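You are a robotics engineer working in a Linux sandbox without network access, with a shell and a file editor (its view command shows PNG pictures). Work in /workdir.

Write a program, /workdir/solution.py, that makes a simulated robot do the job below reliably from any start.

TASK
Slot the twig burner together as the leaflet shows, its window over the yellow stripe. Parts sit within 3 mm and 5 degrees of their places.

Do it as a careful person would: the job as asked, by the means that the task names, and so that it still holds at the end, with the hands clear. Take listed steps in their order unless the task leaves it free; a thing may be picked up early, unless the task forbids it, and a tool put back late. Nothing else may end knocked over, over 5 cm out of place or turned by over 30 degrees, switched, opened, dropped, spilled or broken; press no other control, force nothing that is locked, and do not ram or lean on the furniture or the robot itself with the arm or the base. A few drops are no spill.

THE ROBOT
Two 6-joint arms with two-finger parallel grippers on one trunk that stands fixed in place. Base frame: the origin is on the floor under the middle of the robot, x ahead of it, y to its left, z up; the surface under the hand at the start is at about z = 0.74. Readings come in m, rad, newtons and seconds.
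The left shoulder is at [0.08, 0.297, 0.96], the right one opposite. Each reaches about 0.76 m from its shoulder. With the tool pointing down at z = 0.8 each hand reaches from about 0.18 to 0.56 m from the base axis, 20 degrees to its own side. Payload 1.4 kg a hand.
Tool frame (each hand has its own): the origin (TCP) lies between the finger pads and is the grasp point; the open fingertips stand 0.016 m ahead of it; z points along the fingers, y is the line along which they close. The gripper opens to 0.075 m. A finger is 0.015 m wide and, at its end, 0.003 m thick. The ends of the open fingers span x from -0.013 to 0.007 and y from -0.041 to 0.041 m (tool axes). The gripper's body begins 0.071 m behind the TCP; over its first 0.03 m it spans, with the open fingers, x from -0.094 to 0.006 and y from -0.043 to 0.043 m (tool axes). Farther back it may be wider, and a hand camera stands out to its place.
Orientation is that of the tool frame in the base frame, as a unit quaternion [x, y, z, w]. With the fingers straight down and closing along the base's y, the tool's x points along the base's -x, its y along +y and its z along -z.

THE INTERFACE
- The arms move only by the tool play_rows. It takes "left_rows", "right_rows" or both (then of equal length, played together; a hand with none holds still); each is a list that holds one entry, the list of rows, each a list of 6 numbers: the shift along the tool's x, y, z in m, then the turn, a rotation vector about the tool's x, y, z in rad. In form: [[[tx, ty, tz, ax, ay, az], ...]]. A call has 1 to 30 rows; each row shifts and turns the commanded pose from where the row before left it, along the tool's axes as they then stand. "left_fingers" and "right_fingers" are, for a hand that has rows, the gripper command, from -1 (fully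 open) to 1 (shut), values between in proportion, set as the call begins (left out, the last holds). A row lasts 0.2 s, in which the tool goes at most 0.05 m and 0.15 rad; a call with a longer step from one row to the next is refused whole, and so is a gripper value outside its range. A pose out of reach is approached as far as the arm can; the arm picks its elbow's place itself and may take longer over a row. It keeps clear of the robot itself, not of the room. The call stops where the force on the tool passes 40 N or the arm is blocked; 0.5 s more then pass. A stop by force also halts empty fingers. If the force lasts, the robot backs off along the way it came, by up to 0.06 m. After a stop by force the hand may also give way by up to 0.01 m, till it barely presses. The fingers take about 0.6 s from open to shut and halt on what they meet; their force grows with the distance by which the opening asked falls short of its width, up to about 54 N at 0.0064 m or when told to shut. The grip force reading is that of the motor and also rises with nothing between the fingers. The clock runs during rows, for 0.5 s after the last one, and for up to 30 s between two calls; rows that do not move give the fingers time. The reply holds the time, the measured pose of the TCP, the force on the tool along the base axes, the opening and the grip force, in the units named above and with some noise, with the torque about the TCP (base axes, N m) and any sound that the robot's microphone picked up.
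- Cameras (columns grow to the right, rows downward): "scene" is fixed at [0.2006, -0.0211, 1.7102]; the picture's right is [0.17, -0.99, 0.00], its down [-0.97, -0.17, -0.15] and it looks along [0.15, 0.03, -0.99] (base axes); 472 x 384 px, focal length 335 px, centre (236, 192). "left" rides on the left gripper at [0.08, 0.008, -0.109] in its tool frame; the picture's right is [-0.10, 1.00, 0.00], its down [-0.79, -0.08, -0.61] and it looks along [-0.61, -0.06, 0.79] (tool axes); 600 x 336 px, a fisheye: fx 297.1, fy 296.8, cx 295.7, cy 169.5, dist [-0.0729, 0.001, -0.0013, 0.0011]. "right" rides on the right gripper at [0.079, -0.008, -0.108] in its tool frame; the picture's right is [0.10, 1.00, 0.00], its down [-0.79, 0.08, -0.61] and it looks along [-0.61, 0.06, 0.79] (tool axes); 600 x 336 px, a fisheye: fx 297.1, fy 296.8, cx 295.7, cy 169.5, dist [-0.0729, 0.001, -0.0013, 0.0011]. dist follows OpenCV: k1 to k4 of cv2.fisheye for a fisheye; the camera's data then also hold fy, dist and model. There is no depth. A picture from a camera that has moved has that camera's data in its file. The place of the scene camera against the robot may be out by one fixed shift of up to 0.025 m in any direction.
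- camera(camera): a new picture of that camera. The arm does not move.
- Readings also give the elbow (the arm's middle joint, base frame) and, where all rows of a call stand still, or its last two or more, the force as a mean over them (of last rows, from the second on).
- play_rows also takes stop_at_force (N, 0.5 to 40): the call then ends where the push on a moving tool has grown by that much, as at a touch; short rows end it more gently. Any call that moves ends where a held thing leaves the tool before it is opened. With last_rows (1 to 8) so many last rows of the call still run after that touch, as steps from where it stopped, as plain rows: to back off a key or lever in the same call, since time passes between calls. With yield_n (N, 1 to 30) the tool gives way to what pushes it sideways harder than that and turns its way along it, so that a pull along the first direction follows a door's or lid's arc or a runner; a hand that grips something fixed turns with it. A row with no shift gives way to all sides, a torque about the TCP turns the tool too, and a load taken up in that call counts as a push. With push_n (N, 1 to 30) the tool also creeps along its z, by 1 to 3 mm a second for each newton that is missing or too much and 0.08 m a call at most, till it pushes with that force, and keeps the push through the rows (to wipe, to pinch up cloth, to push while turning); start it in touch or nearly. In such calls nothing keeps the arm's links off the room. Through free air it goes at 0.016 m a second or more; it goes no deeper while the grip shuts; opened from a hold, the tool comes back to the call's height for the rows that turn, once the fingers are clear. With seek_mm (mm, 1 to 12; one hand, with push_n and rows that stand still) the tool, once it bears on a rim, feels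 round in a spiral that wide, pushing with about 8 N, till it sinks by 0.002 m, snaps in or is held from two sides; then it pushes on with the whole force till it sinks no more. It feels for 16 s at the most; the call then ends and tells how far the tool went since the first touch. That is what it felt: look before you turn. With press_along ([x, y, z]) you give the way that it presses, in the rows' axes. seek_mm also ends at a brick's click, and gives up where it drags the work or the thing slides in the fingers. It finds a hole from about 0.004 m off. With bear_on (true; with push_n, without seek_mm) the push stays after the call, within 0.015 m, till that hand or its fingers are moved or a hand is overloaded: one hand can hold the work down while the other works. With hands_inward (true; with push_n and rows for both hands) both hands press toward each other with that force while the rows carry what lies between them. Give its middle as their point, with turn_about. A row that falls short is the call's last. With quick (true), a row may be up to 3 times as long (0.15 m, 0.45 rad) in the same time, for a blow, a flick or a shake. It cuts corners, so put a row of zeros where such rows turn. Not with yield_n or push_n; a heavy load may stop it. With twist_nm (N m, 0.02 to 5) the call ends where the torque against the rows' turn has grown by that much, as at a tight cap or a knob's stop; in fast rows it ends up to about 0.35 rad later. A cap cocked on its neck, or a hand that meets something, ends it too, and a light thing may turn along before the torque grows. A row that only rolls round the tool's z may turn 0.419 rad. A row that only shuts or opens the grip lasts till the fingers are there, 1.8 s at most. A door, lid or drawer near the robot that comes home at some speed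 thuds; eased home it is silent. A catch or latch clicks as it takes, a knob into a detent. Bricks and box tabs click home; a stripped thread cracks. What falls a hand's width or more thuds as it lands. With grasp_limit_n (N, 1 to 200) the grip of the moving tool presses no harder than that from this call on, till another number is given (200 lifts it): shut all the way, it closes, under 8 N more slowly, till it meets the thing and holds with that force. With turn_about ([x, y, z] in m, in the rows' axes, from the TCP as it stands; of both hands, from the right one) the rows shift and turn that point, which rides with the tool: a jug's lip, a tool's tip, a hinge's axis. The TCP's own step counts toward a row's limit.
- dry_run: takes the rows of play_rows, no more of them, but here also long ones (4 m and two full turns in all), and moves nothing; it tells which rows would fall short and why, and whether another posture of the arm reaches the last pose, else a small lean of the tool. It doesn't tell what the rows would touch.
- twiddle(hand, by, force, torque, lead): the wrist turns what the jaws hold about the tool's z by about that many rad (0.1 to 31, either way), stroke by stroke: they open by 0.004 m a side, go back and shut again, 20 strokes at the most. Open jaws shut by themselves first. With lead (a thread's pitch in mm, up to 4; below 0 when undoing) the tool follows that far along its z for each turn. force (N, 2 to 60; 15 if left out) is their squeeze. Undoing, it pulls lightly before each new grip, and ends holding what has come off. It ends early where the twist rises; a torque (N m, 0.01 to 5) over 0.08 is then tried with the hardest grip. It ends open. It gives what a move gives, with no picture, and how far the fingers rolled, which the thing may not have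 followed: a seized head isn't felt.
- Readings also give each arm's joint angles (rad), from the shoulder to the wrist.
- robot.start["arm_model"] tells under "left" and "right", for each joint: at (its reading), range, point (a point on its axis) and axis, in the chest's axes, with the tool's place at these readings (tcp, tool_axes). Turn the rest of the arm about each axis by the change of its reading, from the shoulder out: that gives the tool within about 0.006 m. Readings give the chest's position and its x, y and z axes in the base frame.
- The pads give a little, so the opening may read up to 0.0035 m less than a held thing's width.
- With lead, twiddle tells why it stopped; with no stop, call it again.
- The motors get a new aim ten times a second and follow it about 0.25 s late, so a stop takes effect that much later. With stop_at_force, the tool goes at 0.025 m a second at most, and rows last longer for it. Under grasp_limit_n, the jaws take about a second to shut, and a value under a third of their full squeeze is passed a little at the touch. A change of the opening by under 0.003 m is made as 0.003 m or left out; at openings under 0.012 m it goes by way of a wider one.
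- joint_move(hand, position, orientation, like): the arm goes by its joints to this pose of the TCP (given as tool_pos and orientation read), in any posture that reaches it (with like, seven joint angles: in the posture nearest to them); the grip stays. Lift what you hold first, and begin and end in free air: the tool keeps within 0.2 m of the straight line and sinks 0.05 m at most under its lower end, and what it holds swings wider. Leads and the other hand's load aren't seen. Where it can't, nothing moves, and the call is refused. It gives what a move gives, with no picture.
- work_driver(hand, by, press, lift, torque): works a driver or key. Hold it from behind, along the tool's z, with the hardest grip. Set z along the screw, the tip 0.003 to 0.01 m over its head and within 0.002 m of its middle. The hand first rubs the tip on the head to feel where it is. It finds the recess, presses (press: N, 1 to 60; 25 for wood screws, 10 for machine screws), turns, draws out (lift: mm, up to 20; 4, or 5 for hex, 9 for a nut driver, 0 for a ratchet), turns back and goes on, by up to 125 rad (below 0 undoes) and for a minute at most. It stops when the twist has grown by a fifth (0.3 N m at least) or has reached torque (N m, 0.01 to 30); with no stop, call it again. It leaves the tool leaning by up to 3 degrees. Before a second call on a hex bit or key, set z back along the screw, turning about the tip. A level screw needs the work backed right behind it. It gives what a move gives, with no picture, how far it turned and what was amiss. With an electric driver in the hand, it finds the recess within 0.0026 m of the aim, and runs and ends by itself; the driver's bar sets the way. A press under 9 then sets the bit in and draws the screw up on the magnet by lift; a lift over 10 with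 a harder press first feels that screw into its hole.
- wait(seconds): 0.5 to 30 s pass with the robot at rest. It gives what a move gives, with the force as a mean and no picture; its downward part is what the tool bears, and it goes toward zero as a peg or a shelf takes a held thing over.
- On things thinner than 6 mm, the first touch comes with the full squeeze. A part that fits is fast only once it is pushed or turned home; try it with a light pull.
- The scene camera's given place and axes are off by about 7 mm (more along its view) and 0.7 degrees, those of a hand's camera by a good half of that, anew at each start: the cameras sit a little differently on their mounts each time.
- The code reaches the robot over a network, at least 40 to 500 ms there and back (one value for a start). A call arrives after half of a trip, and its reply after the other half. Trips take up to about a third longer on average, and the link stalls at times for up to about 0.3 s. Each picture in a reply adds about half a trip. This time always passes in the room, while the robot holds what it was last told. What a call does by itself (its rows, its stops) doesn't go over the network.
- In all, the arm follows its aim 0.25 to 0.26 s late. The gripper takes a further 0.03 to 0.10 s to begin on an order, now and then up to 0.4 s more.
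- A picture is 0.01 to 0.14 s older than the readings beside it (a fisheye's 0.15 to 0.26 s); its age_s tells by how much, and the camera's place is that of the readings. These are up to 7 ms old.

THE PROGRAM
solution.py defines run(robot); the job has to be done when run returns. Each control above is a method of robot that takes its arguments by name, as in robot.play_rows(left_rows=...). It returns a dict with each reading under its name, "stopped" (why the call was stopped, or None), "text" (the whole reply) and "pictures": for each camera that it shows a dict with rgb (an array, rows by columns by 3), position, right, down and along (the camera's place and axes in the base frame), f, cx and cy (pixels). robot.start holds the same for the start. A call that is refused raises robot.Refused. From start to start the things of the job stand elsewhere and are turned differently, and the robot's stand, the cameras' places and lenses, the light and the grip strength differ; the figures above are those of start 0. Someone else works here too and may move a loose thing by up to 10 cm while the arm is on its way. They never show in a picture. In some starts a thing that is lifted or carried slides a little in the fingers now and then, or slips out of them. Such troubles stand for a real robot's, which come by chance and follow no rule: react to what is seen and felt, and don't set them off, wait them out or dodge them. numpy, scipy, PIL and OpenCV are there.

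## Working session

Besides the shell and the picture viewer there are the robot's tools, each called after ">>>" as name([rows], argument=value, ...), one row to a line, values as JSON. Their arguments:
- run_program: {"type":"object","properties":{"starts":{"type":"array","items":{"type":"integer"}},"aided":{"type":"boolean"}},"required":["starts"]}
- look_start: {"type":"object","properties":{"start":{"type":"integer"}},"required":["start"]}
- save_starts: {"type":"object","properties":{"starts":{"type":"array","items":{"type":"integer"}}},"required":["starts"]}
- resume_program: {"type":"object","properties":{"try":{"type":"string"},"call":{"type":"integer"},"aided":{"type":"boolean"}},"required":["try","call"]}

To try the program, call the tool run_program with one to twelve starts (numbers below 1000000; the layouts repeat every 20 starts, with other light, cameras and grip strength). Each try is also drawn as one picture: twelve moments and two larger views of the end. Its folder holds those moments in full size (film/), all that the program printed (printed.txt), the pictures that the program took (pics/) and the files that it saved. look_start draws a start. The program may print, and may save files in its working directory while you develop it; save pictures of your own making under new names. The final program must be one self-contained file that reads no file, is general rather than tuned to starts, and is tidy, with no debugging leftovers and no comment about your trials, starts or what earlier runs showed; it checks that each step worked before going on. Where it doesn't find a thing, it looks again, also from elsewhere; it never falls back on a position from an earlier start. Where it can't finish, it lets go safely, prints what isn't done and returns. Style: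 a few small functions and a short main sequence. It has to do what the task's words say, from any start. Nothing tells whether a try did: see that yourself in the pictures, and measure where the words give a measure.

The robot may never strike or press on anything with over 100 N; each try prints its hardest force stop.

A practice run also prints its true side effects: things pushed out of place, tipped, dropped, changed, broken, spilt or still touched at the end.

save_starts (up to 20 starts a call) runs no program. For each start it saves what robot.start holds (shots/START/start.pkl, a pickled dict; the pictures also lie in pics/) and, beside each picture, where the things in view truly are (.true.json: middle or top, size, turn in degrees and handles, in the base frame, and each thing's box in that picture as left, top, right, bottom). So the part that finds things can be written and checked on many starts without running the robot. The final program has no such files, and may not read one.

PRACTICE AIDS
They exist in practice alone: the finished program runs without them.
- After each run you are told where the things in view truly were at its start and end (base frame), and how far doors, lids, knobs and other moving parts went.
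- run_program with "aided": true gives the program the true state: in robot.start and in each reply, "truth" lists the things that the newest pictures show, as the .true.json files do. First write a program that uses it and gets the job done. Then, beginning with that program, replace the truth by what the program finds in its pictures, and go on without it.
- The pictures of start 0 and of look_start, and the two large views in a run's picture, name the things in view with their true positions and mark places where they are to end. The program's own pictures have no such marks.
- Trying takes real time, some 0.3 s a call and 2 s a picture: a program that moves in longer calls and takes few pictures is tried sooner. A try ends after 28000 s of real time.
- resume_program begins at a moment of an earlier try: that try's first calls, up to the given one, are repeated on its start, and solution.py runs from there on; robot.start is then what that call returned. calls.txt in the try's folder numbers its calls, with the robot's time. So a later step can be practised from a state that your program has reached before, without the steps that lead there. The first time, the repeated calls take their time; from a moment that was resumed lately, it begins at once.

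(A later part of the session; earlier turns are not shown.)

```bash
cd /workdir && cat src/00_head.py src/10_shape.py src/15_parts.py src/20_picture.py
```

```text
from collections import namedtuple
from contextlib import suppress
from dataclasses import dataclass
from itertools import product

import cv2
import numpy as np
from scipy.linalg import block_diag
from scipy.ndimage import gaussian_filter1d
from scipy.sparse.csgraph import dijkstra
from scipy.spatial.transform import Rotation

MM, DEG = 1e-3, np.pi / 180
X, Y, Z = np.eye(3)
TABLE = 0.74
DOWN = np.diag([-1., 1, -1, 1])


class Trouble(Exception):
    """A step that could not be done."""


class Slip(Exception):
    """The held part has left the fingers."""


# ---------------------------------------------------------------- poses

def pose(shift=(0, 0, 0), turn=(0, 0, 0)):
    """A 4 x 4 pose from a shift and a rotation vector or matrix."""
    turn = np.asarray(turn, float)
    result = np.eye(4)
    result[:3, :3] = turn if turn.ndim == 2 else cv2.Rodrigues(turn)[0]
    result[:3, 3] = shift
    return result


def inverse(a):
    return np.linalg.inv(a)


def carry(a, points):
    """Points that are given in the frame `a`, in the frame that `a` is given in."""
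    return points @ a[:3, :3].T + a[:3, 3]


def raised(a, height):
    return pose(height * Z) @ a


def pointing(point, yaw, pitch):
    """A tool pose with the fingers down, pitched forward and then turned about the vertical (degrees)."""
    return pose(point, yaw * DEG * Z) @ pose(turn=-pitch * DEG * Y) @ DOWN


def step_of(a):
    """The shift and the rotation vector of a pose, as six numbers."""
    return np.r_[a[:3, 3], Rotation.from_matrix(a[:3, :3]).as_rotvec()]


def stepped(a, step):
    return a @ pose(step[:3], step[3:])


def adjoint(a):
    """Takes a small step in the frame `a` to the same motion in the frame that `a` is given in."""
    turn = a[:3, :3]
    return np.block([[turn, np.cross(a[:3, 3], turn.T).T], [np.zeros((3, 3)), turn]])


def between(a, b, count):
    """So many even steps on the straight way from one pose to another."""
    step = step_of(inverse(a) @ b)
    return [stepped(a, step * (k + 1) / count) for k in range(count)]


def unit(v):
    return v / (np.linalg.norm(v, axis=-1, keepdims=True) + 1e-12)


# ---------------------------------------------------------------- shapes (mm)

def rectangle(u0, u1, v0, v1):
    return [(u0, v0), (u1, v0), (u1, v1), (u0, v1)]


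def mirrored(half):
    """A symmetric outline from its right half, given from the bottom up."""
    return list(half) + [(-u, v) for u, v in half[::-1]]


def prism(outline, low, high, axes='xyz', holes=()):
    """The faces of an outline with holes that is drawn out along the last of the axes."""
    basis = np.array([np.eye(3)['xyz'.index(a)] for a in axes])
    loops = [np.array(outline, float)] + [np.array(hole[::-1], float) for hole in holes]
    below, above = ([np.c_[loop, np.full(len(loop), w)] @ basis for loop in loops] for w in (low, high))
    faces = [above, [loop[::-1] for loop in below]]
    for a, b in zip(below, above):
        faces += [[np.array([a[i - 1], a[i], b[i], b[i - 1]])] for i in range(len(a))]
    return faces if np.linalg.det(basis) > 0 else [[loop[::-1] for loop in face] for face in faces]


def block(x0, x1, y0, y1, z0, z1):
    return prism(rectangle(x0, x1, y0, y1), z0, z1)


class Shape:
    """Flat faces, which hide what lies behind them, and short pieces of their edges, which are looked for."""

    def __init__(self, faces, plain=(), piece=7):
        self.faces = faces
        loops = [(i, loop * MM) for i, face in enumerate(faces + list(plain)) for loop in face]
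        self.a = np.vstack([loop for _, loop in loops])
        self.b = np.vstack([np.roll(loop, -1, 0) for _, loop in loops])
        self.face = np.concatenate([np.full(len(loop), i) for i, loop in loops])
        self.first = np.flatnonzero(np.diff(self.face, prepend=-1))
        self.normal = unit(np.add.reduceat(np.cross(self.a, self.b), self.first))
        self.middle, self.half = (self.a.max(0) + self.a.min(0)) / 2, np.ptp(self.a, axis=0) / 2
        self.radius = np.linalg.norm(self.a - self.middle, axis=1).max()
        gap = np.abs(self.a[:, None] - self.b).sum(2) + np.abs(self.b[:, None] - self.a).sum(2)
        self.beside = np.where(gap.min(1) < 1e-7, self.face[gap.argmin(1)], -1)
        length = np.linalg.norm(self.b - self.a, axis=1) / MM
        flat = (np.sum(self.normal[self.face] * self.normal[self.beside], 1) > 0.97) & (self.beside >= 0)
        wanted = (self.face < len(faces)) & (self.face > self.beside) & (length > 1.5) & ~flat
        count = np.where(wanted, np.ceil(length / piece), 0).astype(int)
        self.edge = np.repeat(np.arange(len(count)), count)
        self.share = np.concatenate([(np.arange(n) + 0.5) / max(n, 1) for n in count])
        along = (self.b - self.a)[self.edge]
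        self.point = self.a[self.edge] + along * self.share[:, None]
        self.reach = along / count[self.edge, None] / 2

    def hides(self, eye, points):
        """Which of the points lie behind this shape, seen from the eye (all in its own frame)."""
        hidden = np.zeros(len(points), bool)
        rays = points - eye
        near = np.linalg.norm(np.cross(unit(rays), self.middle - eye), axis=1) < self.radius
        height = np.sum((eye - self.a[self.first]) * self.normal, 1)
        front = height > 0
        if not near.any() or not front.any():
            return hidden
        rays, use = rays[near], front[self.face]
        depth = -height[front] / np.minimum(rays @ self.normal[front].T, -1e-12)
        ahead = depth < 1 - 0.4 * MM / np.linalg.norm(rays, axis=1, keepdims=True)
        a, b = self.a[use] - eye, self.b[use] - eye
        across = np.cross(rays, (0.31, 0.52, 0.79))
        above_a, above_b = across @ a.T > 0, across @ b.T > 0
        crossing = (above_a != above_b) & ((rays @ np.cross(a, b).T > 0) == above_a)
        starts = np.flatnonzero(np.diff(self.face[use], prepend=-1))
        hidden[near] = (np.logical_xor.reduceat(crossing, starts, axis=1) & ahead).any(1)
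        return hidden


STRIPE = (-70.85, -60.85, -30, 30)


def sheet(half, holes=()):
    return Shape(prism(mirrored(half), -1.5, 1.5, 'xzy', holes), piece=6)


def foot_shape():
    holes = [rectangle(-41.6, 41.6, *y) for y in ((-43.2, -29.2), (-26.5, 26.5), (29.2, 43.2))]
    holes += [rectangle(-25.7, 25.7, y - 2, y + 2) for y in (-48.05, 48.05)]
    stripe = [np.c_[rectangle(*STRIPE), np.full(4, 12.05)]]
    return Shape(prism(rectangle(-75, 75, -75, 75), 0, 12, holes=holes) + [stripe], block(-44, 44, -52, 52, 0, 4))


def grate_shape():
    gaps = [rectangle(x - 3.5, x + 3.5, -22.3, 22.3) for x in (np.arange(6) - 2.5) * 12.7]
    top = prism(rectangle(-41, 41, -26, 26), 18, 24, holes=gaps)
    rails = prism(mirrored([(22.3, 18), (22.3, 0), (26, 0), (26, 24)]), -41, 41, 'yzx')
    return Shape(top[:2] + top[6:] + [face for face in rails if face[0][:, 2].min() < 18], piece=6)


def flue_shape():
    holes = [rectangle(-31, 31, -24.7, 24.7)] + [rectangle(-19, 19, y - 2.5, y + 2.5) for y in (-48, 48)]
    faces = prism(rectangle(-58, 58, -58, 58), 0, 3, holes=holes)
    for half, (low, high), axes in ((33.9, (24.7, 27.7), 'xzy'), (24.7, (31, 33.9), 'yzx')):
        wall = mirrored([(half, 3), (half, 20), (4, 20), (2, 16), (2, 12)])
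        faces += prism(wall, low, high, axes) + prism(wall, -high, -low, axes)
    return Shape(faces, piece=6)


def comb_shape(length, width, height, slots, gap):
    outline = [(-width / 2, 0), (width / 2, 0), (width / 2, height)]
    for y in sorted(slots, reverse=True):
        outline += [(y + gap / 2, height), (y + gap / 2, 6), (y - gap / 2, 6), (y - gap / 2, height)]
    return Shape(prism(outline + [(-width / 2, height)], -length / 2, length / 2, 'yzx'))


def hand_shape(opening):
    """The two fingers, whose edges are looked for, and the rest of the hand, which only hides things."""
    def ring(side, z, near, far):
        inner = opening / 2 + 0.2 - 0.052 * z
        return np.array([(7.35, inner, z), (7.35, opening / 2 + near, z), (0.922 * z - 17.2, opening / 2 + far, z),
                         (0.922 * z - 17.2, inner, z)]) * (1, side, 1)

    fingers, rest = [], block(-94, 8, -50, 50, -101, -66) + block(-78, -10, -34, 34, -270, -101)
    for side in (1, -1):
        rings = [ring(side, 13.9, 2.95, 2), ring(side, -12.6, 7.5, 3.5), ring(side, -50, 22.8, 8)]
        loops = [rings[0]] + [np.array([a[i], a[i - 1], b[i - 1], b[i]]) for a, b in zip(rings, rings[1:]) for i in range(4)]
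        fingers += [[loop[::side]] for loop in loops]
        rest += block(-90, 8, *sorted((side * (opening / 2 + 2), side * (opening / 2 + 24))), -66, -50)
    return Shape(fingers, rest + block(-20, 12, -65, 65, -80, -64) + block(68, 94, -20, 20, -135, -114), piece=4)


SIDE_PLATE = [(23, 0), (25, 3.5), (25, 7), (62, 7), (62, 117), (52, 117), (49.9, 111.5), (49.9, 62), (46.1, 62),
              (46.1, 111.5), (44, 117), (18, 117), (18, 120.4), (16.5, 124)]
END_PLATE = [(44.1, 0), (46.1, 5.5), (46.1, 55.3), (49.9, 55.3), (49.9, 5.5), (51.9, 0), (62, 0), (62, 110)]
WINDOW = mirrored([(22, 18), (22, 51), (11, 62)])
LOWER_BAR = [(28, 0), (30, 5), (50, 5), (56, 17), (56, 33), (3.9, 33), (2, 28), (2, 17)]
UPPER_BAR = [(2, 17), (2, 5), (3.9, 0), (22, 0), (24, 5), (50, 5), (56, 17), (56, 33)]



# ---------------------------------------------------------------- pictures

class Picture:
    """A picture with its lens."""

    def __init__(self, data):
        self.data = data
        axes = Rotation.from_matrix(np.array([data['right'], data['down'], data['along']]).T).as_matrix()
        self.given = pose(data['position'], axes)
        self.rgb = np.asarray(data['rgb'], np.float32)
        self.height, self.width = self.rgb.shape[:2]
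        pale = self.rgb.min(2) * (self.rgb.max(2) < 250)
        white = self.rgb[pale >= np.percentile(pale, 95)].mean(0) + 1
        red, green, blue = np.moveaxis(255 * (self.rgb / 255 * np.clip(white.mean() / white, 0.87, 1.15)) ** 2.2, 2, 0)
        tint = cv2.GaussianBlur(np.dstack([red - blue, red + blue - 2 * green]), (0, 0), 0.7)
        self.tones = np.dstack([(red + green + blue) / 3, tint[..., 0] * 0.7, tint[..., 1] * 0.3])

    def project(self, points):
        """Pixels of points that are given in the camera's frame."""
        d, flat = self.data, points[..., :2]
        if 'dist' not in d:
            return flat / np.maximum(points[..., 2:], 1e-3) * d['f'] + (d['cx'], d['cy'])
        radius = np.linalg.norm(flat, axis=-1, keepdims=True) + 1e-12
        angle = np.arctan2(radius, points[..., 2:])
        bent = angle * np.polyval(np.r_[d['dist'][::-1], 1], np.minimum(angle, 1.5) ** 2)
        return flat / radius * bent * (d['f'], d['fy']) + (d['cx'], d['cy'])

    def shows(self, pixels, border=3):
        u, v = pixels[..., 0], pixels[..., 1]
        inside = (u > border) & (v > border) & (u < self.width - 1 - border) & (v < self.height - 1 - border)
        if 'dist' in self.data:
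            inside &= np.hypot(u - self.data['cx'], v - self.data['cy']) < 296 - border
        return inside

    def read(self, image, pixels):
        flat = pixels.reshape(len(pixels), -1, 2).astype(np.float32)
        values = cv2.remap(image, flat, None, cv2.INTER_LINEAR, borderMode=cv2.BORDER_REPLICATE)
        return values.reshape(pixels.shape[:-1] + image.shape[2:])


class Edges:
    """The edge pieces of a shape that a picture should show, and the steps of tone found across each."""

    def __init__(self, picture, shape, place, others):
        """`place` is the shape's pose in the camera's frame; `others` lists shapes with such poses."""
        eye = inverse(place)[:3, 3]
        sight = unit(eye - shape.point)
        faces = np.c_[shape.face[shape.edge], shape.beside[shape.edge]]
        facing = np.where(faces >= 0, np.sum(shape.normal[faces] * sight[:, None], 2), -1)
        points = carry(place, shape.point)
        pixel = picture.project(points)
        along = picture.project(carry(place, shape.point + shape.reach)) - pixel
        keep = np.flatnonzero((facing.max(1) > 0.02) & picture.shows(pixel) & (np.linalg.norm(along, axis=1) > 1))
        for other, other_place in others:
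            back = inverse(other_place)
            keep = keep[~other.hides(back[:3, 3], carry(back, points[keep]))]
        self.picture, self.index, self.pixel, self.along = picture, keep, pixel[keep], along[keep]
        self.across = unit(self.along) @ np.array([[0, 1], [-1, 0]])
        moved = [picture.project(points[keep] + 1e-5 * axis) for axis in place[:3, :3].T]
        slope = np.stack([np.sum((m - self.pixel) * self.across, 1) / 1e-5 for m in moved], 1)
        self.slope = np.c_[slope, np.cross(shape.point[keep], slope)]

    def search(self, span, most=6):
        """Finds the strongest steps within `span` pixels of each piece."""
        offsets = np.arange(-np.ceil(span) - 3, np.ceil(span) + 3.1, 0.5)
        grid = (self.pixel[:, None, None] + offsets[:, None, None] * self.across[:, None, None]
                + np.linspace(-0.8, 0.8, 5)[:, None] * self.along[:, None, None])
        profile = self.picture.read(self.picture.tones, grid).mean(2)
        change = 2 * gaussian_filter1d(profile, 1.2, axis=1, order=1)
        size = np.linalg.norm(change, axis=2) * self.picture.shows(grid[:, :, 2], 1)
        level = 2.2 * gaussian_filter1d(profile[..., 0], 3, axis=1)[:, 1:-1] + 6
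        before, here, after = size[:, :-2], size[:, 1:-1], size[:, 2:]
        peaks = np.where((here > before) & (here >= after) & (before > 0) & (after > 0), here / level, 0)
        spot = offsets[1:-1] + 0.25 * (before - after) / np.minimum(before - 2 * here + after, -1e-9)
        order = np.argsort(-peaks, axis=1)[:, :most]
        self.size = np.take_along_axis(peaks, order, 1)
        self.offset = np.where(self.size > 0, np.take_along_axis(spot, order, 1), 1e3)
        self.worth = self.size ** 3 / (self.size ** 3 + 0.02 ** 3)
        self.worth *= np.sqrt(self.size / (self.size.max(1, keepdims=True) + 1e-9))

    def weights(self, steps, blur):
        miss = self.offset - (steps @ self.slope.T)[..., None]
        return miss, self.worth * np.exp(-0.5 * np.minimum((miss / blur) ** 2, 50))

    def match(self, spread, rng):
        """The step of the shape, drawn from the covariance `spread`, that best lays its edges on the picture's."""
        wide = np.sqrt(np.sum(self.slope @ spread * self.slope, 1))
        span = np.clip(3 * np.percentile(wide, 80), 3, 45)
        self.search(span, int(4 + span / 4))
        root = np.linalg.cholesky(spread + 1e-14 * np.eye(6))
        prior = np.linalg.inv(root @ root.T)
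        blur = np.clip(span / 10, 0.8, 2.5)
        line = np.arange(-span - 3, span + 3, 0.5)
        table = np.log1p(4 * np.sum(self.worth[:, None] * np.exp(-0.5 * ((self.offset[:, None] - line[:, None]) / blur) ** 2), 2))
        draws = rng.normal(size=(int(300 * span), 6))
        cell = np.clip((draws @ (self.slope @ root).T - line[0]) * 2 + 0.5, 0, len(line) - 1).astype(int)
        rough = table[np.arange(len(table)), cell].sum(1) / 4 - 0.5 * np.sum(draws ** 2, 1)
        steps = np.vstack([np.zeros(6), draws[np.argsort(-rough)[:30]] @ root.T])
        for blur in np.r_[np.geomspace(blur, 0.6, 7), 0.6, 0.6]:
            miss, near = self.weights(steps, blur)
            share = near / (near.sum(2, keepdims=True) + 0.15)
            firm = np.einsum('hn,ni,nj->hij', share.sum(2), self.slope, self.slope, optimize=True) / (2 * blur) ** 2
            pull = np.sum(share * miss, 2) @ self.slope / (2 * blur) ** 2 - steps @ prior
            steps = steps + np.linalg.solve(firm + prior, pull[..., None])[..., 0]
        miss, near = self.weights(steps, 0.6)
        score = np.log1p(4 * near.sum(2)).sum(1) / 4 - 0.5 * np.sum(steps @ prior * steps, 1)
        best = score.argmax()
        self.step, self.firm = steps[best], firm[best]
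        self.met = near[best].sum(1) / (near[best].sum(1) + 0.15)
```

```bash
cd /workdir && cat src/30_belief.py src/35_part.py src/40_arm.py
```

```text
# ---------------------------------------------------------------- what is known, and how well

def doubt(shift, turn):
    """Six standard deviations from one or three in mm and one or three in degrees."""
    return np.r_[np.broadcast_to(shift, 3) * MM, np.broadcast_to(turn, 3) * DEG]


class Belief:
    """A Kalman filter over the errors of the arms and of the bodies' poses."""

    def __init__(self):
        self.cover = np.zeros((0, 0))
        self.members = []

    def enrol(self, member, doubts):
        first = len(self.cover)
        self.cover = block_diag(self.cover, np.diag(np.square(doubts)))
        self.members.append(member)
        return np.arange(first, len(self.cover))

    def slopes(self, cells=(), values=None):
        """How six numbers change with each of the errors."""
        result = np.zeros((6, len(self.cover)))
        result[:, list(cells)] = np.eye(6, len(cells)) if values is None else values
        return result

    def spread(self, slopes):
        return slopes @ self.cover @ slopes.T

    def rewrite(self, cells, slopes, fresh):
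        """Makes the errors in these cells a linear function of all errors, plus a fresh covariance."""
        self.cover[cells] = slopes @ self.cover
        self.cover[:, cells] = self.cover @ slopes.T
        self.cover[np.ix_(cells, cells)] += fresh

    def learn(self, expect, seen, firm):
        """Takes in a pose seen with the information `firm`; `expect` gives the believed pose and its slopes."""
        total = np.zeros(len(self.cover))
        for _ in range(3):
            place, slopes = expect()
            gain = self.cover @ slopes.T @ np.linalg.solve(np.eye(6) + firm @ self.spread(slopes), firm)
            change = gain @ (slopes @ total - step_of(inverse(seen) @ place)) - total
            total += change
            for member in self.members:
                member.correct(change[member.cells])
        self.cover -= gain @ slopes @ self.cover
        self.cover = (self.cover + self.cover.T) / 2


class Body:
    """A rigid thing on the table or in a hand. Its frame lies under its middle, x along its length."""

    def __init__(self, belief, name, shape, wooden=False, stripe=None):
        self.belief, self.name, self.shape, self.wooden, self.stripe = belief, name, shape, wooden, stripe
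        self.holder, self.place = None, None
        self.cells = belief.enrol(self, np.zeros(6))

    def correct(self, step):
        if self.place is not None:
            self.place = stepped(self.place, step)

    @property
    def pose(self):
        return self.holder.tool @ self.place if self.holder else self.place

    @property
    def box(self):
        return self.pose @ pose(self.shape.middle), self.shape.half

    def slopes(self):
        own = self.belief.slopes(self.cells, adjoint(self.pose))
        return own + self.holder.slopes() if self.holder else own

    def put(self, place, doubts, on=None):
        """Believes it to be at this place in the base frame, or in the frame of the body that it stands on."""
        self.holder, self.place = None, place if on is None else on.pose @ place
        slopes = self.belief.slopes() if on is None else adjoint(inverse(self.place)) @ on.slopes()
        self.belief.rewrite(self.cells, slopes, np.diag(doubts ** 2))

    def slack(self, doubts):
        """The covariance of shifts and turns along its own axes or, if it is held, along those of the tool."""
        lever = adjoint(inverse(self.place) if self.holder else np.eye(4)) * doubts
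        return lever @ lever.T

    def loosen(self, doubts):
        self.belief.cover[np.ix_(self.cells, self.cells)] += self.slack(doubts)

    def hand_to(self, arm, place, doubts):
        """From now on it moves with this arm, at this place in the tool's frame."""
        self.holder, self.place, arm.held, arm.grasp = arm, place, self, arm.opening
        self.belief.rewrite(self.cells, self.belief.slopes(), self.slack(doubts))

    def leave_hand(self):
        now, slopes = self.pose, self.slopes()
        self.holder.held, self.holder, self.place = None, None, now
        self.belief.rewrite(self.cells, adjoint(inverse(now)) @ slopes, 0)


@dataclass(eq=False)
class Berth:
    """A place in the frame of a body, and how far it lies below its rim."""
    base: Body
    place: np.ndarray
    entry: float


class Part(Body):
    """A part of the burner. It waits in its `slot`, if it has one, and belongs on its `seat`; `berth` is the one
    of the two where it now stands, `home` is where it can be put back, and `failed` lists postures that did not work."""

    def __init__(self, belief, name, shape, seat, hold, spans, weight, corner=(0, 0), shifts=(0,), leans=(0,)):
        """In mm: `hold` is how far the fingertips reach below its top, `spans` its width between them at each
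        yaw of the hand and `corner` the point that goes in first."""
        super().__init__(belief, name, shape)
        self.seat, self.hold, self.spans, self.weight = seat, hold * MM, spans, weight
        self.corner, self.shifts, self.leans = np.r_[corner, 0] * MM, shifts, leans
        self.height, self.slot, self.home, self.berth, self.failed = 2 * shape.half[2], None, None, None, []

    @property
    def done(self):
        return self.berth is self.seat

    def grip(self, yaw, pitch, shift):
        """The tool's pose in the part's frame."""
        tips = (max(7.3 * np.sin(pitch * DEG), -14 * np.sin(pitch * DEG)) + 14 * np.cos(pitch * DEG)) * MM
        level = self.height - self.hold + tips
        return pose(turn=yaw * DEG * Z) @ pointing(((shift - 4 * np.sin(pitch * DEG)) * MM, 0, level), 0, pitch)

    def leaning(self, lean):
        """A turn about the part's length, between the fingers."""
        pivot = (self.height - self.hold / 2) * Z
        return pose(pivot, lean * DEG * X) @ pose(-pivot)

    def balls(self):
        """Balls that fill the part, in the frame that its place is given in."""
        radius = np.clip(self.shape.half.min() * 1.3, 10 * MM, 14 * MM)
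        inner = np.maximum(self.shape.half - radius * 0.6, 0)
        spots = np.stack(np.meshgrid(*[np.linspace(-h, h, int(h / 0.013) + 1 + (h > 0)) for h in inner]), -1).reshape(-1, 3)
        return np.c_[carry(self.place, spots + self.shape.middle), np.full(len(spots), radius)]


def make_parts(belief, foot):
    """The parts in the leaflet's order."""
    def make(name, shape, seat, *args, **more):
        x, y, z, yaw, entry = seat
        return Part(belief, name, shape, Berth(foot, pose(np.array([x, y, z]) * MM, yaw * DEG * Z), entry * MM), *args, **more)

    liner, side = Shape(block(-41, 41, -6.5, 6.5, 0, 114)), sheet(SIDE_PLATE)
    return [make('fire grate', grate_shape(), (0, 0, 4, 0, 8), 13, [52], 2, (41, 26), (0, 15, -15), (0, 11, -11)),
            make('left liner', liner, (0, 36.2, 4, 0, 8), 24, [13], 2, (41, 6.5)),
            make('right liner', liner, (0, -36.2, 4, 0, 8), 24, [13], 2, (41, 6.5)),
            make('right side plate', side, (0, -48, 5, 0, 7), 10, [3], 3.2, (23, 1.5)),
            make('left side plate', side, (0, 48, 5, 0, 7), 10, [3], 3.2, (23, 1.5)),
            make('plain plate', sheet(END_PLATE), (48, 0, 12, 90, 110), 16, [3], 3, shifts=(0, -12, 12)),
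            make('window plate', sheet(END_PLATE, [WINDOW]), (-48, 0, 12, 90, 110), 16, [3], 3, shifts=(0, -12, 12)),
            make('flue top', flue_shape(), (0, 0, 122.5, 0, 7), 12, [55.4, 67.8], 3),
            make('lower pot bar', sheet(LOWER_BAR), (0, 0, 128, 0, 14), 14, [3], 0.7, shifts=(0, 20, 35, -20, -35)),
            make('upper pot bar', sheet(UPPER_BAR), (0, 0, 128, 90, 33), 14, [3], 0.7, shifts=(20, 35, -30, -40))]


def make_combs(belief, parts):
    """The combs, each with the y of the slot in which a part stands."""
    combs = []
    for name, size, gap, slots in (('liner comb', (90, 100, 24), 14.5, {1: 26, 2: -26}),
                                   ('plate comb', (130, 135, 32), 4.5, {3: 54, 4: 18, 5: -18, 6: -54}),
                                   ('bar comb', (70, 75, 18), 4.5, {8: 20, 9: -20})):
        combs.append(Body(belief, name, comb_shape(*size, slots.values(), gap), wooden=True))
        for index, y in slots.items():
            parts[index].berth = parts[index].slot = Berth(combs[-1], pose((0, y * MM, 6 * MM)), (size[2] - 6) * MM)
    return combs


# ---------------------------------------------------------------- arms

JOINTS = [0, 1, 3, 4, 5, 6]
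HAND_BALLS = np.array([(x, y, -80, 24) for x in (-75, -45, -12) for y in (-40, 0, 40)]
                      + [(-44, 0, -122, 38), (82, 0, -112, 22), (50, 0, -118, 12), (20, 0, -118, 12)]) * MM
FINGER_BALLS = np.array([(3, 1, 9, 7), (-1, 2, -4, 10), (-4, 5, -22, 13), (-24, 4, -24, 13),
                         (-8, 11, -46, 17), (-40, 9, -46, 17), (-70, 9, -56, 17)]) * MM


class Chain:
    """The joints of an arm. Its methods take many postures or poses at a time."""

    def __init__(self, start, side):
        model = start['arm_model'][side]
        chest = pose(start['chest position'], np.array(start['chest axes']).T)
        self.at, self.limits = np.array(model['at'])[JOINTS], np.array(model['range'])[JOINTS]
        self.points = carry(chest, np.array(model['point'])[JOINTS])
        self.axes = unit(np.array(model['axis'])[JOINTS] @ chest[:3, :3].T)
        self.tool = chest @ pose(model['tcp'], Rotation.from_matrix(np.array(model['tool_axes']).T).as_matrix())
        self.crossed = np.cross(self.axes[:, None], -np.eye(3))

    def forward(self, angles):
        """The tool's pose, and a point on each joint's axis with its direction."""
        turn = (angles - self.at)[..., None, None]
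        joints = np.zeros(angles.shape + (4, 4)) + np.eye(4)
        joints[..., :3, :3] += np.sin(turn) * self.crossed + (1 - np.cos(turn)) * (self.crossed @ self.crossed)
        joints[..., :3, 3] = self.points - np.einsum('...jab,jb->...ja', joints[..., :3, :3], self.points)
        for j in range(1, 6):
            joints[..., j, :, :] = joints[..., j - 1, :, :] @ joints[..., j, :, :]
        points, axes = (np.einsum('...jab,jb->...ja', joints[..., :3, :3], v) for v in (self.points, self.axes))
        return joints[..., 5, :, :] @ self.tool, points + joints[..., :3, 3], axes

    def solve(self, goals, near=None, bent=0):
        """The joint angles for these poses, less `bent`, and how far each posture stays from the ends of the range."""
        goals = np.asarray(goals)
        if near is None:
            ahead = goals[..., :3, 3] - self.points[0]
            heading = np.arctan2(ahead[..., 1], ahead[..., 0])
            facing = np.arctan2(-goals[..., 0, 1], goals[..., 1, 1])
            roll = (heading - facing + np.pi) % (2 * np.pi) - np.pi
            near = np.stack([heading, roll], -1) @ np.eye(6)[[0, 5]] * self.axes[0, 2] + (0, 0.5, 1.5, 0.8, 1.57, 0)
        angles = np.zeros(goals.shape[:-2] + (6,)) + near
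        for _ in range(20):
            tool, points, axes = self.forward(angles)
            turn = Rotation.from_matrix(goals[..., :3, :3] @ np.swapaxes(tool[..., :3, :3], -1, -2)).as_rotvec()
            miss = np.concatenate([goals[..., :3, 3] - tool[..., :3, 3], turn], -1)
            if np.abs(miss).max() < 1e-6:
                break
            rates = np.concatenate([np.cross(axes, tool[..., None, :3, 3] - points), axes], -1)
            step = np.linalg.solve(rates @ np.swapaxes(rates, -1, -2) + 1e-5 * np.eye(6), rates @ miss[..., None])[..., 0]
            angles += step / np.maximum(1, np.abs(step).max(-1, keepdims=True) / 0.4)
        stretch = np.linalg.norm(points[..., 3, :] - points[..., 1, :], axis=-1)
        full = np.linalg.norm(np.diff(self.points[1:4], axis=0), axis=1).sum()
        hand = np.einsum('...ab,nb->...na', tool[..., :3, :], [(0.085, 0, -0.115, 1), (-0.08, 0, -0.08, 1), (0, 0, 0, 1)])
        upper = np.linspace(points[..., 1, :] - 0.04 * Z, points[..., 2, :], 6)
        folded = np.linalg.norm(upper[..., None, :] - hand, axis=-1).min((0, -1))
        angles = angles - bent
        room = np.minimum(angles - self.limits[:, 0], self.limits[:, 1] - angles).min(-1)
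        room = np.minimum(room, 10 * np.minimum(full - stretch, folded - 0.09))
        return angles, np.where(np.abs(miss).max(-1) < 1e-4, room, -1)


class Arm:
    """An arm with its camera. `read` is the tool's pose as the motors tell it, `tool` as it is believed to be."""

    ERRORS = np.r_[np.full(6, 0.02),                    # joint offsets
                   0, 0.003, 0.004, 0.015, 0.02, 0.01,  # sag for each N m of weight
                   np.full(6, 0.001),                   # backlash
                   np.full(6, 0.0012),                  # what changes with each move
                   doubt(3, 0.3),                       # the shoulder's place
                   doubt((3, 3, 5), 0.3)]               # the camera's place

    def __init__(self, robot, belief, side):
        self.robot, self.belief, self.side, self.sign = robot, belief, side, 1 if side == 'left' else -1
        self.chain = Chain(robot.start, side)
        self.cells = belief.enrol(self, self.ERRORS)
        self.errors = np.zeros(len(self.cells))
        self.errors[12] = 0.002
        self.angles, self.lash, self.held, self.grasp = self.chain.at, np.zeros(6), None, 0
        self.take(robot.start)
        self.aim = self.read
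        self.mount = inverse(self.read) @ Picture(robot.start['pictures'][side]).given

    def correct(self, change):
        self.errors += change
        self.refresh()

    def bends(self, angles):
        """How the joints' true angles differ from these readings with each of the errors."""
        tool, points, axes = self.chain.forward(angles)
        centres = np.vstack([(points[1:3] + points[2:4]) / 2, points[4:], carry(tool, (-0.044, 0, -0.08)), tool[:3, 3]])
        weights = np.r_[15, 10, 5, 4, 7, self.held.weight if self.held else 0]
        torque = [axes[j] @ np.cross(centres - points[j], -Z)[max(j - 1, 0):].T @ weights[max(j - 1, 0):] for j in range(6)]
        return np.hstack([np.eye(6), np.diag(torque), np.diag(self.lash), np.eye(6)])

    def refresh(self):
        shoulder = pose(self.chain.points[0])
        self.base = stepped(shoulder, self.errors[24:30]) @ inverse(shoulder)
        bent, points, axes = self.chain.forward(self.angles + self.bend @ self.errors[:24])
        self.tool = self.base @ bent @ inverse(self.chain.forward(self.angles)[0]) @ self.read
        self.rates = np.hstack([np.c_[np.cross(points, axes), axes].T @ self.bend, adjoint(shoulder)])

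    def slopes(self):
        return self.belief.slopes(self.cells[:30], self.rates)

    def camera(self):
        """The camera's believed pose and its slopes."""
        place = stepped(self.tool @ self.mount, self.errors[30:])
        return place, self.slopes() + self.belief.slopes(self.cells[30:], adjoint(place))

    def take(self, reply):
        self.reply = reply
        self.opening = reply[self.side + '_width']
        self.shape = hand_shape(self.opening / MM)
        turn = Rotation.from_quat(reply[self.side + '_orientation']).as_matrix()
        self.arrive(pose(reply[self.side + '_tool_pos'], turn), np.array(reply[self.side + '_joint angles'])[JOINTS])

    def arrive(self, read, near):
        """Notes a new reading; the farther the joints went, the less of their last error holds."""
        angles = self.chain.solve(read, near)[0]
        went, self.angles, self.read = angles - self.angles, angles, read
        self.lash = np.clip(self.lash - went / 0.0022, -1, 1)
        kept = np.exp(-np.abs(went) / 0.01 - np.abs(went).max() / 0.03)
        passing, offsets = self.cells[18:24], self.cells[:6]
        self.errors[18:24] *= kept
        self.belief.rewrite(passing, self.belief.slopes(passing, np.diag(kept)), np.diag((1 - kept ** 2) * self.ERRORS[18:24] ** 2))
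        self.belief.cover[offsets, offsets] += np.abs(went) * 0.0015 ** 2
        self.bend = self.bends(angles)
        self.refresh()

    def posture(self, goal):
        """The readings of the joints at which the tool truly is at this pose."""
        angles = self.chain.solve(inverse(self.base) @ goal)[0]
        return angles - self.bends(angles) @ self.errors[:24]

    def postures(self, goals):
        """The same for many poses, more roughly, with the room that the joints have left."""
        return self.chain.solve(inverse(self.base) @ goals, bent=self.bend @ self.errors[:24])

    def play(self, aims, rest=1, opening=None, **options):
        """Plays one row to each of these poses and tells whether they all ran."""
        aims, lag = [self.aim] + list(aims), self.aim @ inverse(self.read)
        rows = [step_of(inverse(a) @ b).tolist() for a, b in zip(aims, aims[1:])] + [[0.] * 6] * rest
        if opening is not None:
            options[self.side + '_fingers'] = float(np.clip(1 - opening / 0.0375, -1, 1))
        for first in range(0, len(rows), 30):
            self.take(self.robot.play_rows(**{self.side + '_rows': [rows[first:first + 30]]}, **options))
            stopped, short = self.reply['stopped'], 'out of reach' in self.reply['text']
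            self.aim = self.read if stopped else lag @ self.read if short else aims[-1]
            if self.held and self.opening < self.grasp - 1.5 * MM:
                raise Slip
            if stopped or short:
                return False
        return True

    def sweep(self, aims, pace, turn=0.08, **options):
        """Takes the aim straight to each of these poses in turn."""
        way = [self.aim]
        for aim in aims:
            step = step_of(inverse(way[-1]) @ aim)
            way += between(way[-1], aim, int(max(np.linalg.norm(step[:3]) / pace, np.linalg.norm(step[3:]) / turn)) + 1)
        return self.play(way[1:], **options)

    def travel(self, postures, pace=0.035, **options):
        """Goes through these postures by the joints."""
        way, aims = [self.chain.solve(self.aim, self.angles)[0]] + list(postures), []
        if not self.held and np.abs(way[0] - self.angles).max() > 0.05:
            way[0], self.aim = self.angles, self.read
        for a, b in zip(way, way[1:]):
            tools = self.chain.forward(np.linspace(a, b, 9))[0]
            steps = np.array([step_of(step) for step in inverse(tools[:-1]) @ tools[1:]])
            need = max(np.linalg.norm(steps[:, :3], axis=1).max() / pace, np.linalg.norm(steps[:, 3:], axis=1).max() / 0.13)
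            aims += list(self.chain.forward(np.linspace(a, b, int(8 * need) + 2)[1:])[0])
        return self.play(aims, **options)

    def glide(self, goal, pace=0.015, **options):
        """Goes straight toward this pose, by as much as it now lacks."""
        angles = self.chain.solve(self.aim @ inverse(self.tool) @ goal, self.angles)[0]
        return self.sweep([self.chain.forward(np.clip(angles, *(self.chain.limits + (0.01, -0.01)).T))[0]], pace, **options)

    def settle(self, goal, within=1.2 * MM, tries=4):
        """Corrects what the soft joints leave over."""
        for _ in range(tries):
            miss = step_of(inverse(self.tool) @ goal)
            if np.linalg.norm(miss * (1, 1, 1, 0.08, 0.08, 0.08)) < within:
                break
            self.glide(goal)

    def grip(self, opening, **options):
        self.play([], rest=4, opening=opening, **options)

    def balls(self, angles, opening, truly=True):
        """Balls (x, y, z, radius) round the arm, the hand, its fingers and its load, in many postures:
        where they truly are, or where the robot takes them to be."""
        tool, points, _ = self.chain.forward(angles + truly * self.bend @ self.errors[:24])
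        finger = FINGER_BALLS + (0, opening / 2, 0, 0)
        hand = np.vstack([HAND_BALLS, finger, finger * (1, -1, 1, 1)] + ([self.held.balls()] if self.held and truly else []))
        links = [points[..., j, :] * (1 - t) + points[..., j + 1, :] * t for j in (1, 2) for t in np.arange(1, 6) / 5]
        links = np.stack(links[2:] + [points[..., 4, :]], -2)
        centres = np.concatenate([links, hand[:, :3] @ np.swapaxes(tool[..., :3, :3], -1, -2) + tool[..., None, :3, 3]], -2)
        radii = np.r_[np.full(links.shape[-2], 0.046), hand[:, 3]]
        centres = carry(self.base, centres) if truly else centres
        return np.concatenate([centres, np.broadcast_to(radii[:, None], centres.shape[:-1] + (1,))], -1)
```

```bash
cd /workdir && cat src/50_bench.py src/55_search.py
```

```text
# ---------------------------------------------------------------- looking

SIGHT_FLOOR = np.diag(doubt(0.08, 0.04) ** 2)
SLIDE = doubt((1, 0.03, 1), (0.03, 0.85, 0.03))  # the ways in which a part can slide between the pads

Match = namedtuple('Match', 'place firm quality count')


class Deck:
    """The robot's deck, as a thing that may hide what lies beyond and below its front edge."""

    @staticmethod
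    def hides(eye, points):
        ahead, _, up = np.array([0.175, 0, 0.866]) - eye
        return (ahead > 0) & ((points - eye) @ (up, 0, -ahead) > 0)


class Overhead(Body):
    """The fixed camera."""
    side = 'scene'

    def camera(self):
        return self.pose, self.slopes()


def relative(eye, body):
    """The believed pose of a body, or of a tool, in a camera's frame, and its slopes."""
    camera, slopes = eye.camera()
    place = body.tool if body is eye else body.pose
    return inverse(camera) @ place, adjoint(inverse(place)) @ (body.slopes() - slopes)


class Bench:
    """The robot and the things before it."""

    def __init__(self, robot):
        self.robot, self.belief, self.rng = robot, Belief(), np.random.default_rng(1)
        self.arms = [Arm(robot, self.belief, side) for side in ('left', 'right')]
        self.foot = Body(self.belief, 'foot plate', foot_shape(), stripe=STRIPE)
        self.parts = make_parts(self.belief, self.foot)
        self.combs = make_combs(self.belief, self.parts)
        self.leaflet = Body(self.belief, 'leaflet', Shape(block(0, 100, -240, 240, 0, 297), piece=200))
        self.overhead = Overhead(self.belief, 'scene camera', None)
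        self.overhead.put(Picture(robot.start['pictures']['scene']).given, doubt(17, 0.7))
        self.wary, self.surveyed = True, False
        self.lenses = {arm: Picture(robot.start['pictures'][arm.side]) for arm in self.arms}

    @property
    def bodies(self):
        return [body for body in [self.foot, self.leaflet] + self.combs + self.parts if body.place is not None]

    def other(self, arm):
        return self.arms[1 - self.arms.index(arm)]

    def covers(self, camera, but):
        """The shapes that may hide something, with their poses in the camera's frame."""
        back = inverse(camera)
        return ([(body.shape, back @ body.pose) for body in self.bodies if body not in but]
                + [(arm.shape, back @ arm.tool) for arm in self.arms if arm not in but])

    def riders(self, base):
        return [part for part in self.parts if part.berth and part.berth.base is base]

    def whole(self, base):
        """The shape of a thing together with the parts that stand in it."""
        return Shape(base.shape.faces + [[carry(part.berth.place, loop * MM) / MM for loop in face]
                                         for part in self.riders(base) for face in part.shape.faces])

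    def rack(self, base):
        """Believes the parts that stand in a comb or on the foot plate to be at their places in it."""
        for part in self.riders(base):
            part.put(part.berth.place, doubt((2 if base.wooden else 0.5, 0.4, 0.3), (0.8, 0.2, 0.3)), base)

    def jog(self, thing, shift):
        """Allows for a thing having slid on the table by about so many mm."""
        thing.loosen(doubt((shift, shift, 0), (0, 0, shift * 0.7)))
        self.rack(thing)

    def snap(self, eye):
        picture = Picture(self.robot.camera(camera=eye.side)['pictures'][eye.side])
        if eye in self.arms:
            eye.arrive(picture.given @ inverse(eye.mount), eye.angles)
        return picture

    def chart(self, picture, eye, but=()):
        cube = np.vstack([np.eye(3), -np.eye(3)])
        covers = [carry(body.pose, body.shape.a) for body in self.bodies if body not in but]
        covers += [ball[:3] + ball[3] * cube for arm in self.arms if arm is not eye for ball in arm.balls(arm.angles, arm.opening)]
        return Chart(picture, eye.camera()[0], covers)

    def search(self, picture, eye, body):
        """Looks for a thing all over a picture, and tells whether it was there."""
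        rough = self.chart(picture, eye, [body] + self.riders(body)).find(body, self.whole(body))
        say('  search', eye.side, body.name, round(float(rough.quality), 2), step_of(eye.camera()[0] @ rough.place)[[0, 1, 5]] * (1e3, 1e3, 1 / DEG))
        if rough.quality < 0.28:
            return False
        body.put(eye.camera()[0] @ rough.place, doubt((60, 60, 0.2), (0.1, 0.1, 20)))
        self.belief.learn(lambda: relative(eye, body), rough.place, rough.firm)
        self.rack(body)
        return True

    def take_bearing(self, arm):
        """Learns from the foot plate where an arm's camera truly is, and tells whether the plate was seen."""
        picture = self.snap(arm)
        rough = self.chart(picture, arm, self.bodies).find(self.foot, self.whole(self.foot), anywhere=False)
        match = self.match(picture, arm, self.foot, rough=rough)
        say('  bearing', arm.side, round(float(rough.quality), 2), round(float(match.quality), 2), match.count)
        return match.quality > 0.6 and self.accept(match, arm, self.foot)

    def match(self, picture, arm, body, slack=0, whole=False, rough=None):
        """Lays a body, or the arm's own fingers, on a picture: its pose in the camera's frame, the information
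        in that, the share of its edge pieces that were met and the number of those that should be seen."""
        (place, slopes), camera = relative(arm, body), arm.camera()[0]
        spread = self.belief.spread(slopes) + 4 * SIGHT_FLOOR + slack
        if rough:
            place, spread = rough.place, inverse(rough.firm + inverse(spread))
        shape = self.whole(body) if whole else body.shape
        covers = self.covers(camera, [body] + self.riders(body) * whole)
        for _ in range(4):
            edges = Edges(picture, shape, place, covers + [(shape, place)])
            if len(edges.index) < 12:
                return Match(place, None, 0, 0)
            edges.match(spread, self.rng)
            place = stepped(place, edges.step)
            spread = inverse(edges.firm / 60 + inverse(spread))
            if np.abs(edges.slope @ edges.step).max() < 1.5:
                break
        hidden = Deck.hides(camera[:3, 3], carry(camera @ place, shape.point[edges.index]))
        met = edges.met[~hidden | (edges.size[:, 0] > 0.03)]
        firm = np.linalg.solve(np.eye(6) + edges.firm @ SIGHT_FLOOR * (400 if whole else 1), edges.firm)
        return Match(place, firm, met.sum() / max(len(met), 1), len(met))

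    def sight(self, picture, arm, body):
        """Learns from a picture where a body is, and whether a held one has slid in the fingers.
        Tells whether it was there, or None if too little of it can be seen."""
        if self.riders(body) and self.belief.spread(relative(arm, body)[1])[0, 0] > (2.5 * MM) ** 2:
            self.accept(self.match(picture, arm, body, whole=True), arm, body)
        match = self.match(picture, arm, body)
        if body is not arm and body.holder:
            slid = self.match(picture, arm, body, body.slack(6 * SLIDE))
            if slid.count > 25 and slid.quality > max(match.quality + 0.1, 0.6):
                body.loosen(6 * SLIDE)
                match = slid
        return self.accept(match, arm, body)

    def accept(self, match, arm, body):
        if match.count < 12 or match.quality < 0.5:
            return False if match.count > 30 else None
        self.belief.learn(lambda: relative(arm, body), match.place, match.firm)
        return True

    def look(self, arm, *bodies):
        """Takes a picture and sights the foot plate and these bodies; tells for each whether it was there."""
        picture = self.snap(arm)
        return {body: self.sight(picture, arm, body) for body in dict.fromkeys((self.foot,) + bodies)}

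    def blur(self, arm, tool, bodies, focus):
        """How unsure the bodies' poses round a point would stay after a picture from this pose of the tool."""
        camera = tool @ inverse(arm.tool) @ arm.camera()[0]
        covers = self.covers(camera, [arm]) + [(arm.shape, inverse(camera) @ tool), (Deck, inverse(camera))]
        total = 0
        for body in bodies:
            slope = Edges(self.lenses[arm], body.shape, inverse(camera) @ body.pose, covers).slope
            lever = adjoint(pose(-carry(inverse(body.pose), focus)))
            left = lever @ inverse(slope.T @ slope / 2 + np.diag(doubt(3, 3) ** -2)) @ lever.T
            total += np.diag(left) @ (1, 1, 0.5, 0.002, 0.002, 0.003)
        return np.sqrt(total)


# ---------------------------------------------------------------- searching the table

CELL = 2.5 * MM
MAP = np.stack(np.meshgrid(np.arange(0.12, 0.82, CELL), np.arange(-0.52, 0.52, CELL), [TABLE], indexing='ij'), -1)[:, :, 0]


class Chart:
    """A picture laid out as maps of level planes over the table, leaving out what known shapes cover."""

    def __init__(self, picture, camera, covers):
        self.picture, self.back, self.levels = picture, inverse(camera), {}
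        self.free = np.ones(picture.rgb.shape[:2], np.float32)
        for points in covers:
            points = carry(self.back, points)
            if np.any(points[:, 2] > 0.02):
                outline = cv2.convexHull(np.int32(picture.project(points[points[:, 2] > 0.02])))
                cv2.fillConvexPoly(self.free, outline, 0)

    def level(self, height):
        """The tones at this height, where they count, and the direction of their edges as a doubled angle."""
        if height not in self.levels:
            points = carry(self.back, MAP + height * Z)
            pixels = self.picture.project(points)
            tones = self.picture.read(self.picture.tones, pixels)
            shown = self.picture.read(self.free, pixels) * self.picture.shows(pixels) * (points[..., 2] > 0)
            bright = cv2.GaussianBlur(tones[..., :1], (0, 0), 1.5)[..., None] + 6
            down, along = np.gradient(cv2.GaussianBlur(tones, (0, 0), 0.5), axis=(0, 1))
            slope = (down + 1j * along) / bright
            grain = (slope ** 2).sum(2) / ((np.abs(slope) ** 2).sum(2) + 0.06 ** 2) * shown
            self.levels[height] = tones, shown, cv2.GaussianBlur(np.dstack([grain.real, grain.imag]), (0, 0), 0.7)
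        return self.levels[height]

    def find(self, body, shape, anywhere=True):
        """A rough match, in the camera's frame, of a body that stands anywhere or near its believed place."""
        points, reaches = upper_edges(shape)
        heights, half = np.round(points[:, 2] / 0.008) * 0.008, body.shape.half / MM
        tones, shown, _ = self.level(0.016)
        yellow = np.clip(tones[..., 1] / (tones[..., 0] + 3) * 2.5 - 0.3, 0, 1) * shown
        best, yaws = (-1, None), np.arange(-180, 180, 5) if body.stripe else np.arange(-90, 90, 5)
        for yaw in yaws if anywhere else step_of(body.pose)[5] / DEG + np.arange(-12, 13, 4):
            turn = np.exp(1j * yaw * DEG)
            warm = np.minimum(averaged(yellow, (-half[0], half[0], -half[1], half[1]), turn), 0.3)
            score = 0.3 * averaged(yellow, body.stripe, turn) - 0.25 if body.stripe else warm - 0.3 if body.wooden else -warm
            if not anywhere:
                score = score / 2 - 20 * np.sum((MAP - body.pose[:3, 3]) ** 2, 2)
            normals = -(reaches * turn) ** 2 / np.abs(reaches) / np.abs(reaches).sum()
            for height in set(heights):
                here, grain = heights == height, self.level(height)[2]
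                spots = points[here] @ (1, 1j, 0) * turn
                score += gathered(grain[..., 0], spots, normals[here].real) + gathered(grain[..., 1], spots, normals[here].imag)
            if score.max() > best[0]:
                best = score.max(), pose(MAP.reshape(-1, 3)[score.argmax()], yaw * DEG * Z)
        place = self.back @ best[1]
        sight = unit(inverse(place)[:3, 3])
        return Match(place, block_diag((np.eye(3) - np.outer(sight, sight)) / 0.006 ** 2, np.diag(Z) / (2.5 * DEG) ** 2), best[0], 0)

    def leaflet(self):
        """The middle of the leaflet's lower edge, where white begins, with y along that edge."""
        tones, shown, _ = self.level(0)
        pale = tones[..., 0] - np.abs(tones[..., 1])
        white = (np.clip(3 * pale / np.percentile(pale[shown > 0.5], 96) - 1.2, 0, 1) - 0.2) * shown
        patches = {(0, 12, -210, 210): 1, (0, 80, -210, 210): 1, (-12, 0, -210, 210): -1, (-80, 0, -210, 210): -2}
        yaws = np.arange(-15, 15.1, 2.5) * DEG
        scores = np.array([sum(weight * averaged(white, patch, turn) for patch, weight in patches.items())
                           for turn in np.exp(1j * yaws)]) * (MAP[..., 0] > 0.45)
        yaw, row, column = np.unravel_index(scores.argmax(), scores.shape)
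        return pose(MAP[row, column], yaws[yaw] * Z)


def upper_edges(shape):
    """Points on the edges that a shape shows from above, and the edges' directions as x + iy."""
    seen = np.maximum(shape.normal[shape.face[shape.edge], 2], shape.normal[shape.beside[shape.edge], 2]) > 0.9
    seen &= ~shape.hides(2 * Z, shape.point)
    points = [(shape.point + share * shape.reach)[seen] for share in (-2 / 3, 0, 2 / 3)]
    return np.vstack(points), np.tile(shape.reach[seen] @ (1, 1j, 0), 3)


def gathered(image, spots, weights):
    """For each cell of a map, the weighted sum of the map at these spots (x + iy) round it."""
    radius = int(np.abs(spots).max() / CELL) + 2
    cells, kernel = np.round(spots / CELL) + radius * (1 + 1j), np.zeros((2 * radius + 1,) * 2, np.float32)
    np.add.at(kernel, (cells.real.astype(int), cells.imag.astype(int)), weights)
    return cv2.filter2D(np.float32(image), -1, kernel, borderType=cv2.BORDER_CONSTANT)


def averaged(image, patch, turn):
    """For each cell of a map, its mean over a turned patch (x0, x1, y0, y1 in mm) round that cell."""
    spots = (np.linspace(*patch[:2], 40)[:, None] + 1j * np.linspace(*patch[2:], 80)).ravel() * MM
    return gathered(image, spots * turn, 1 / len(spots))
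```

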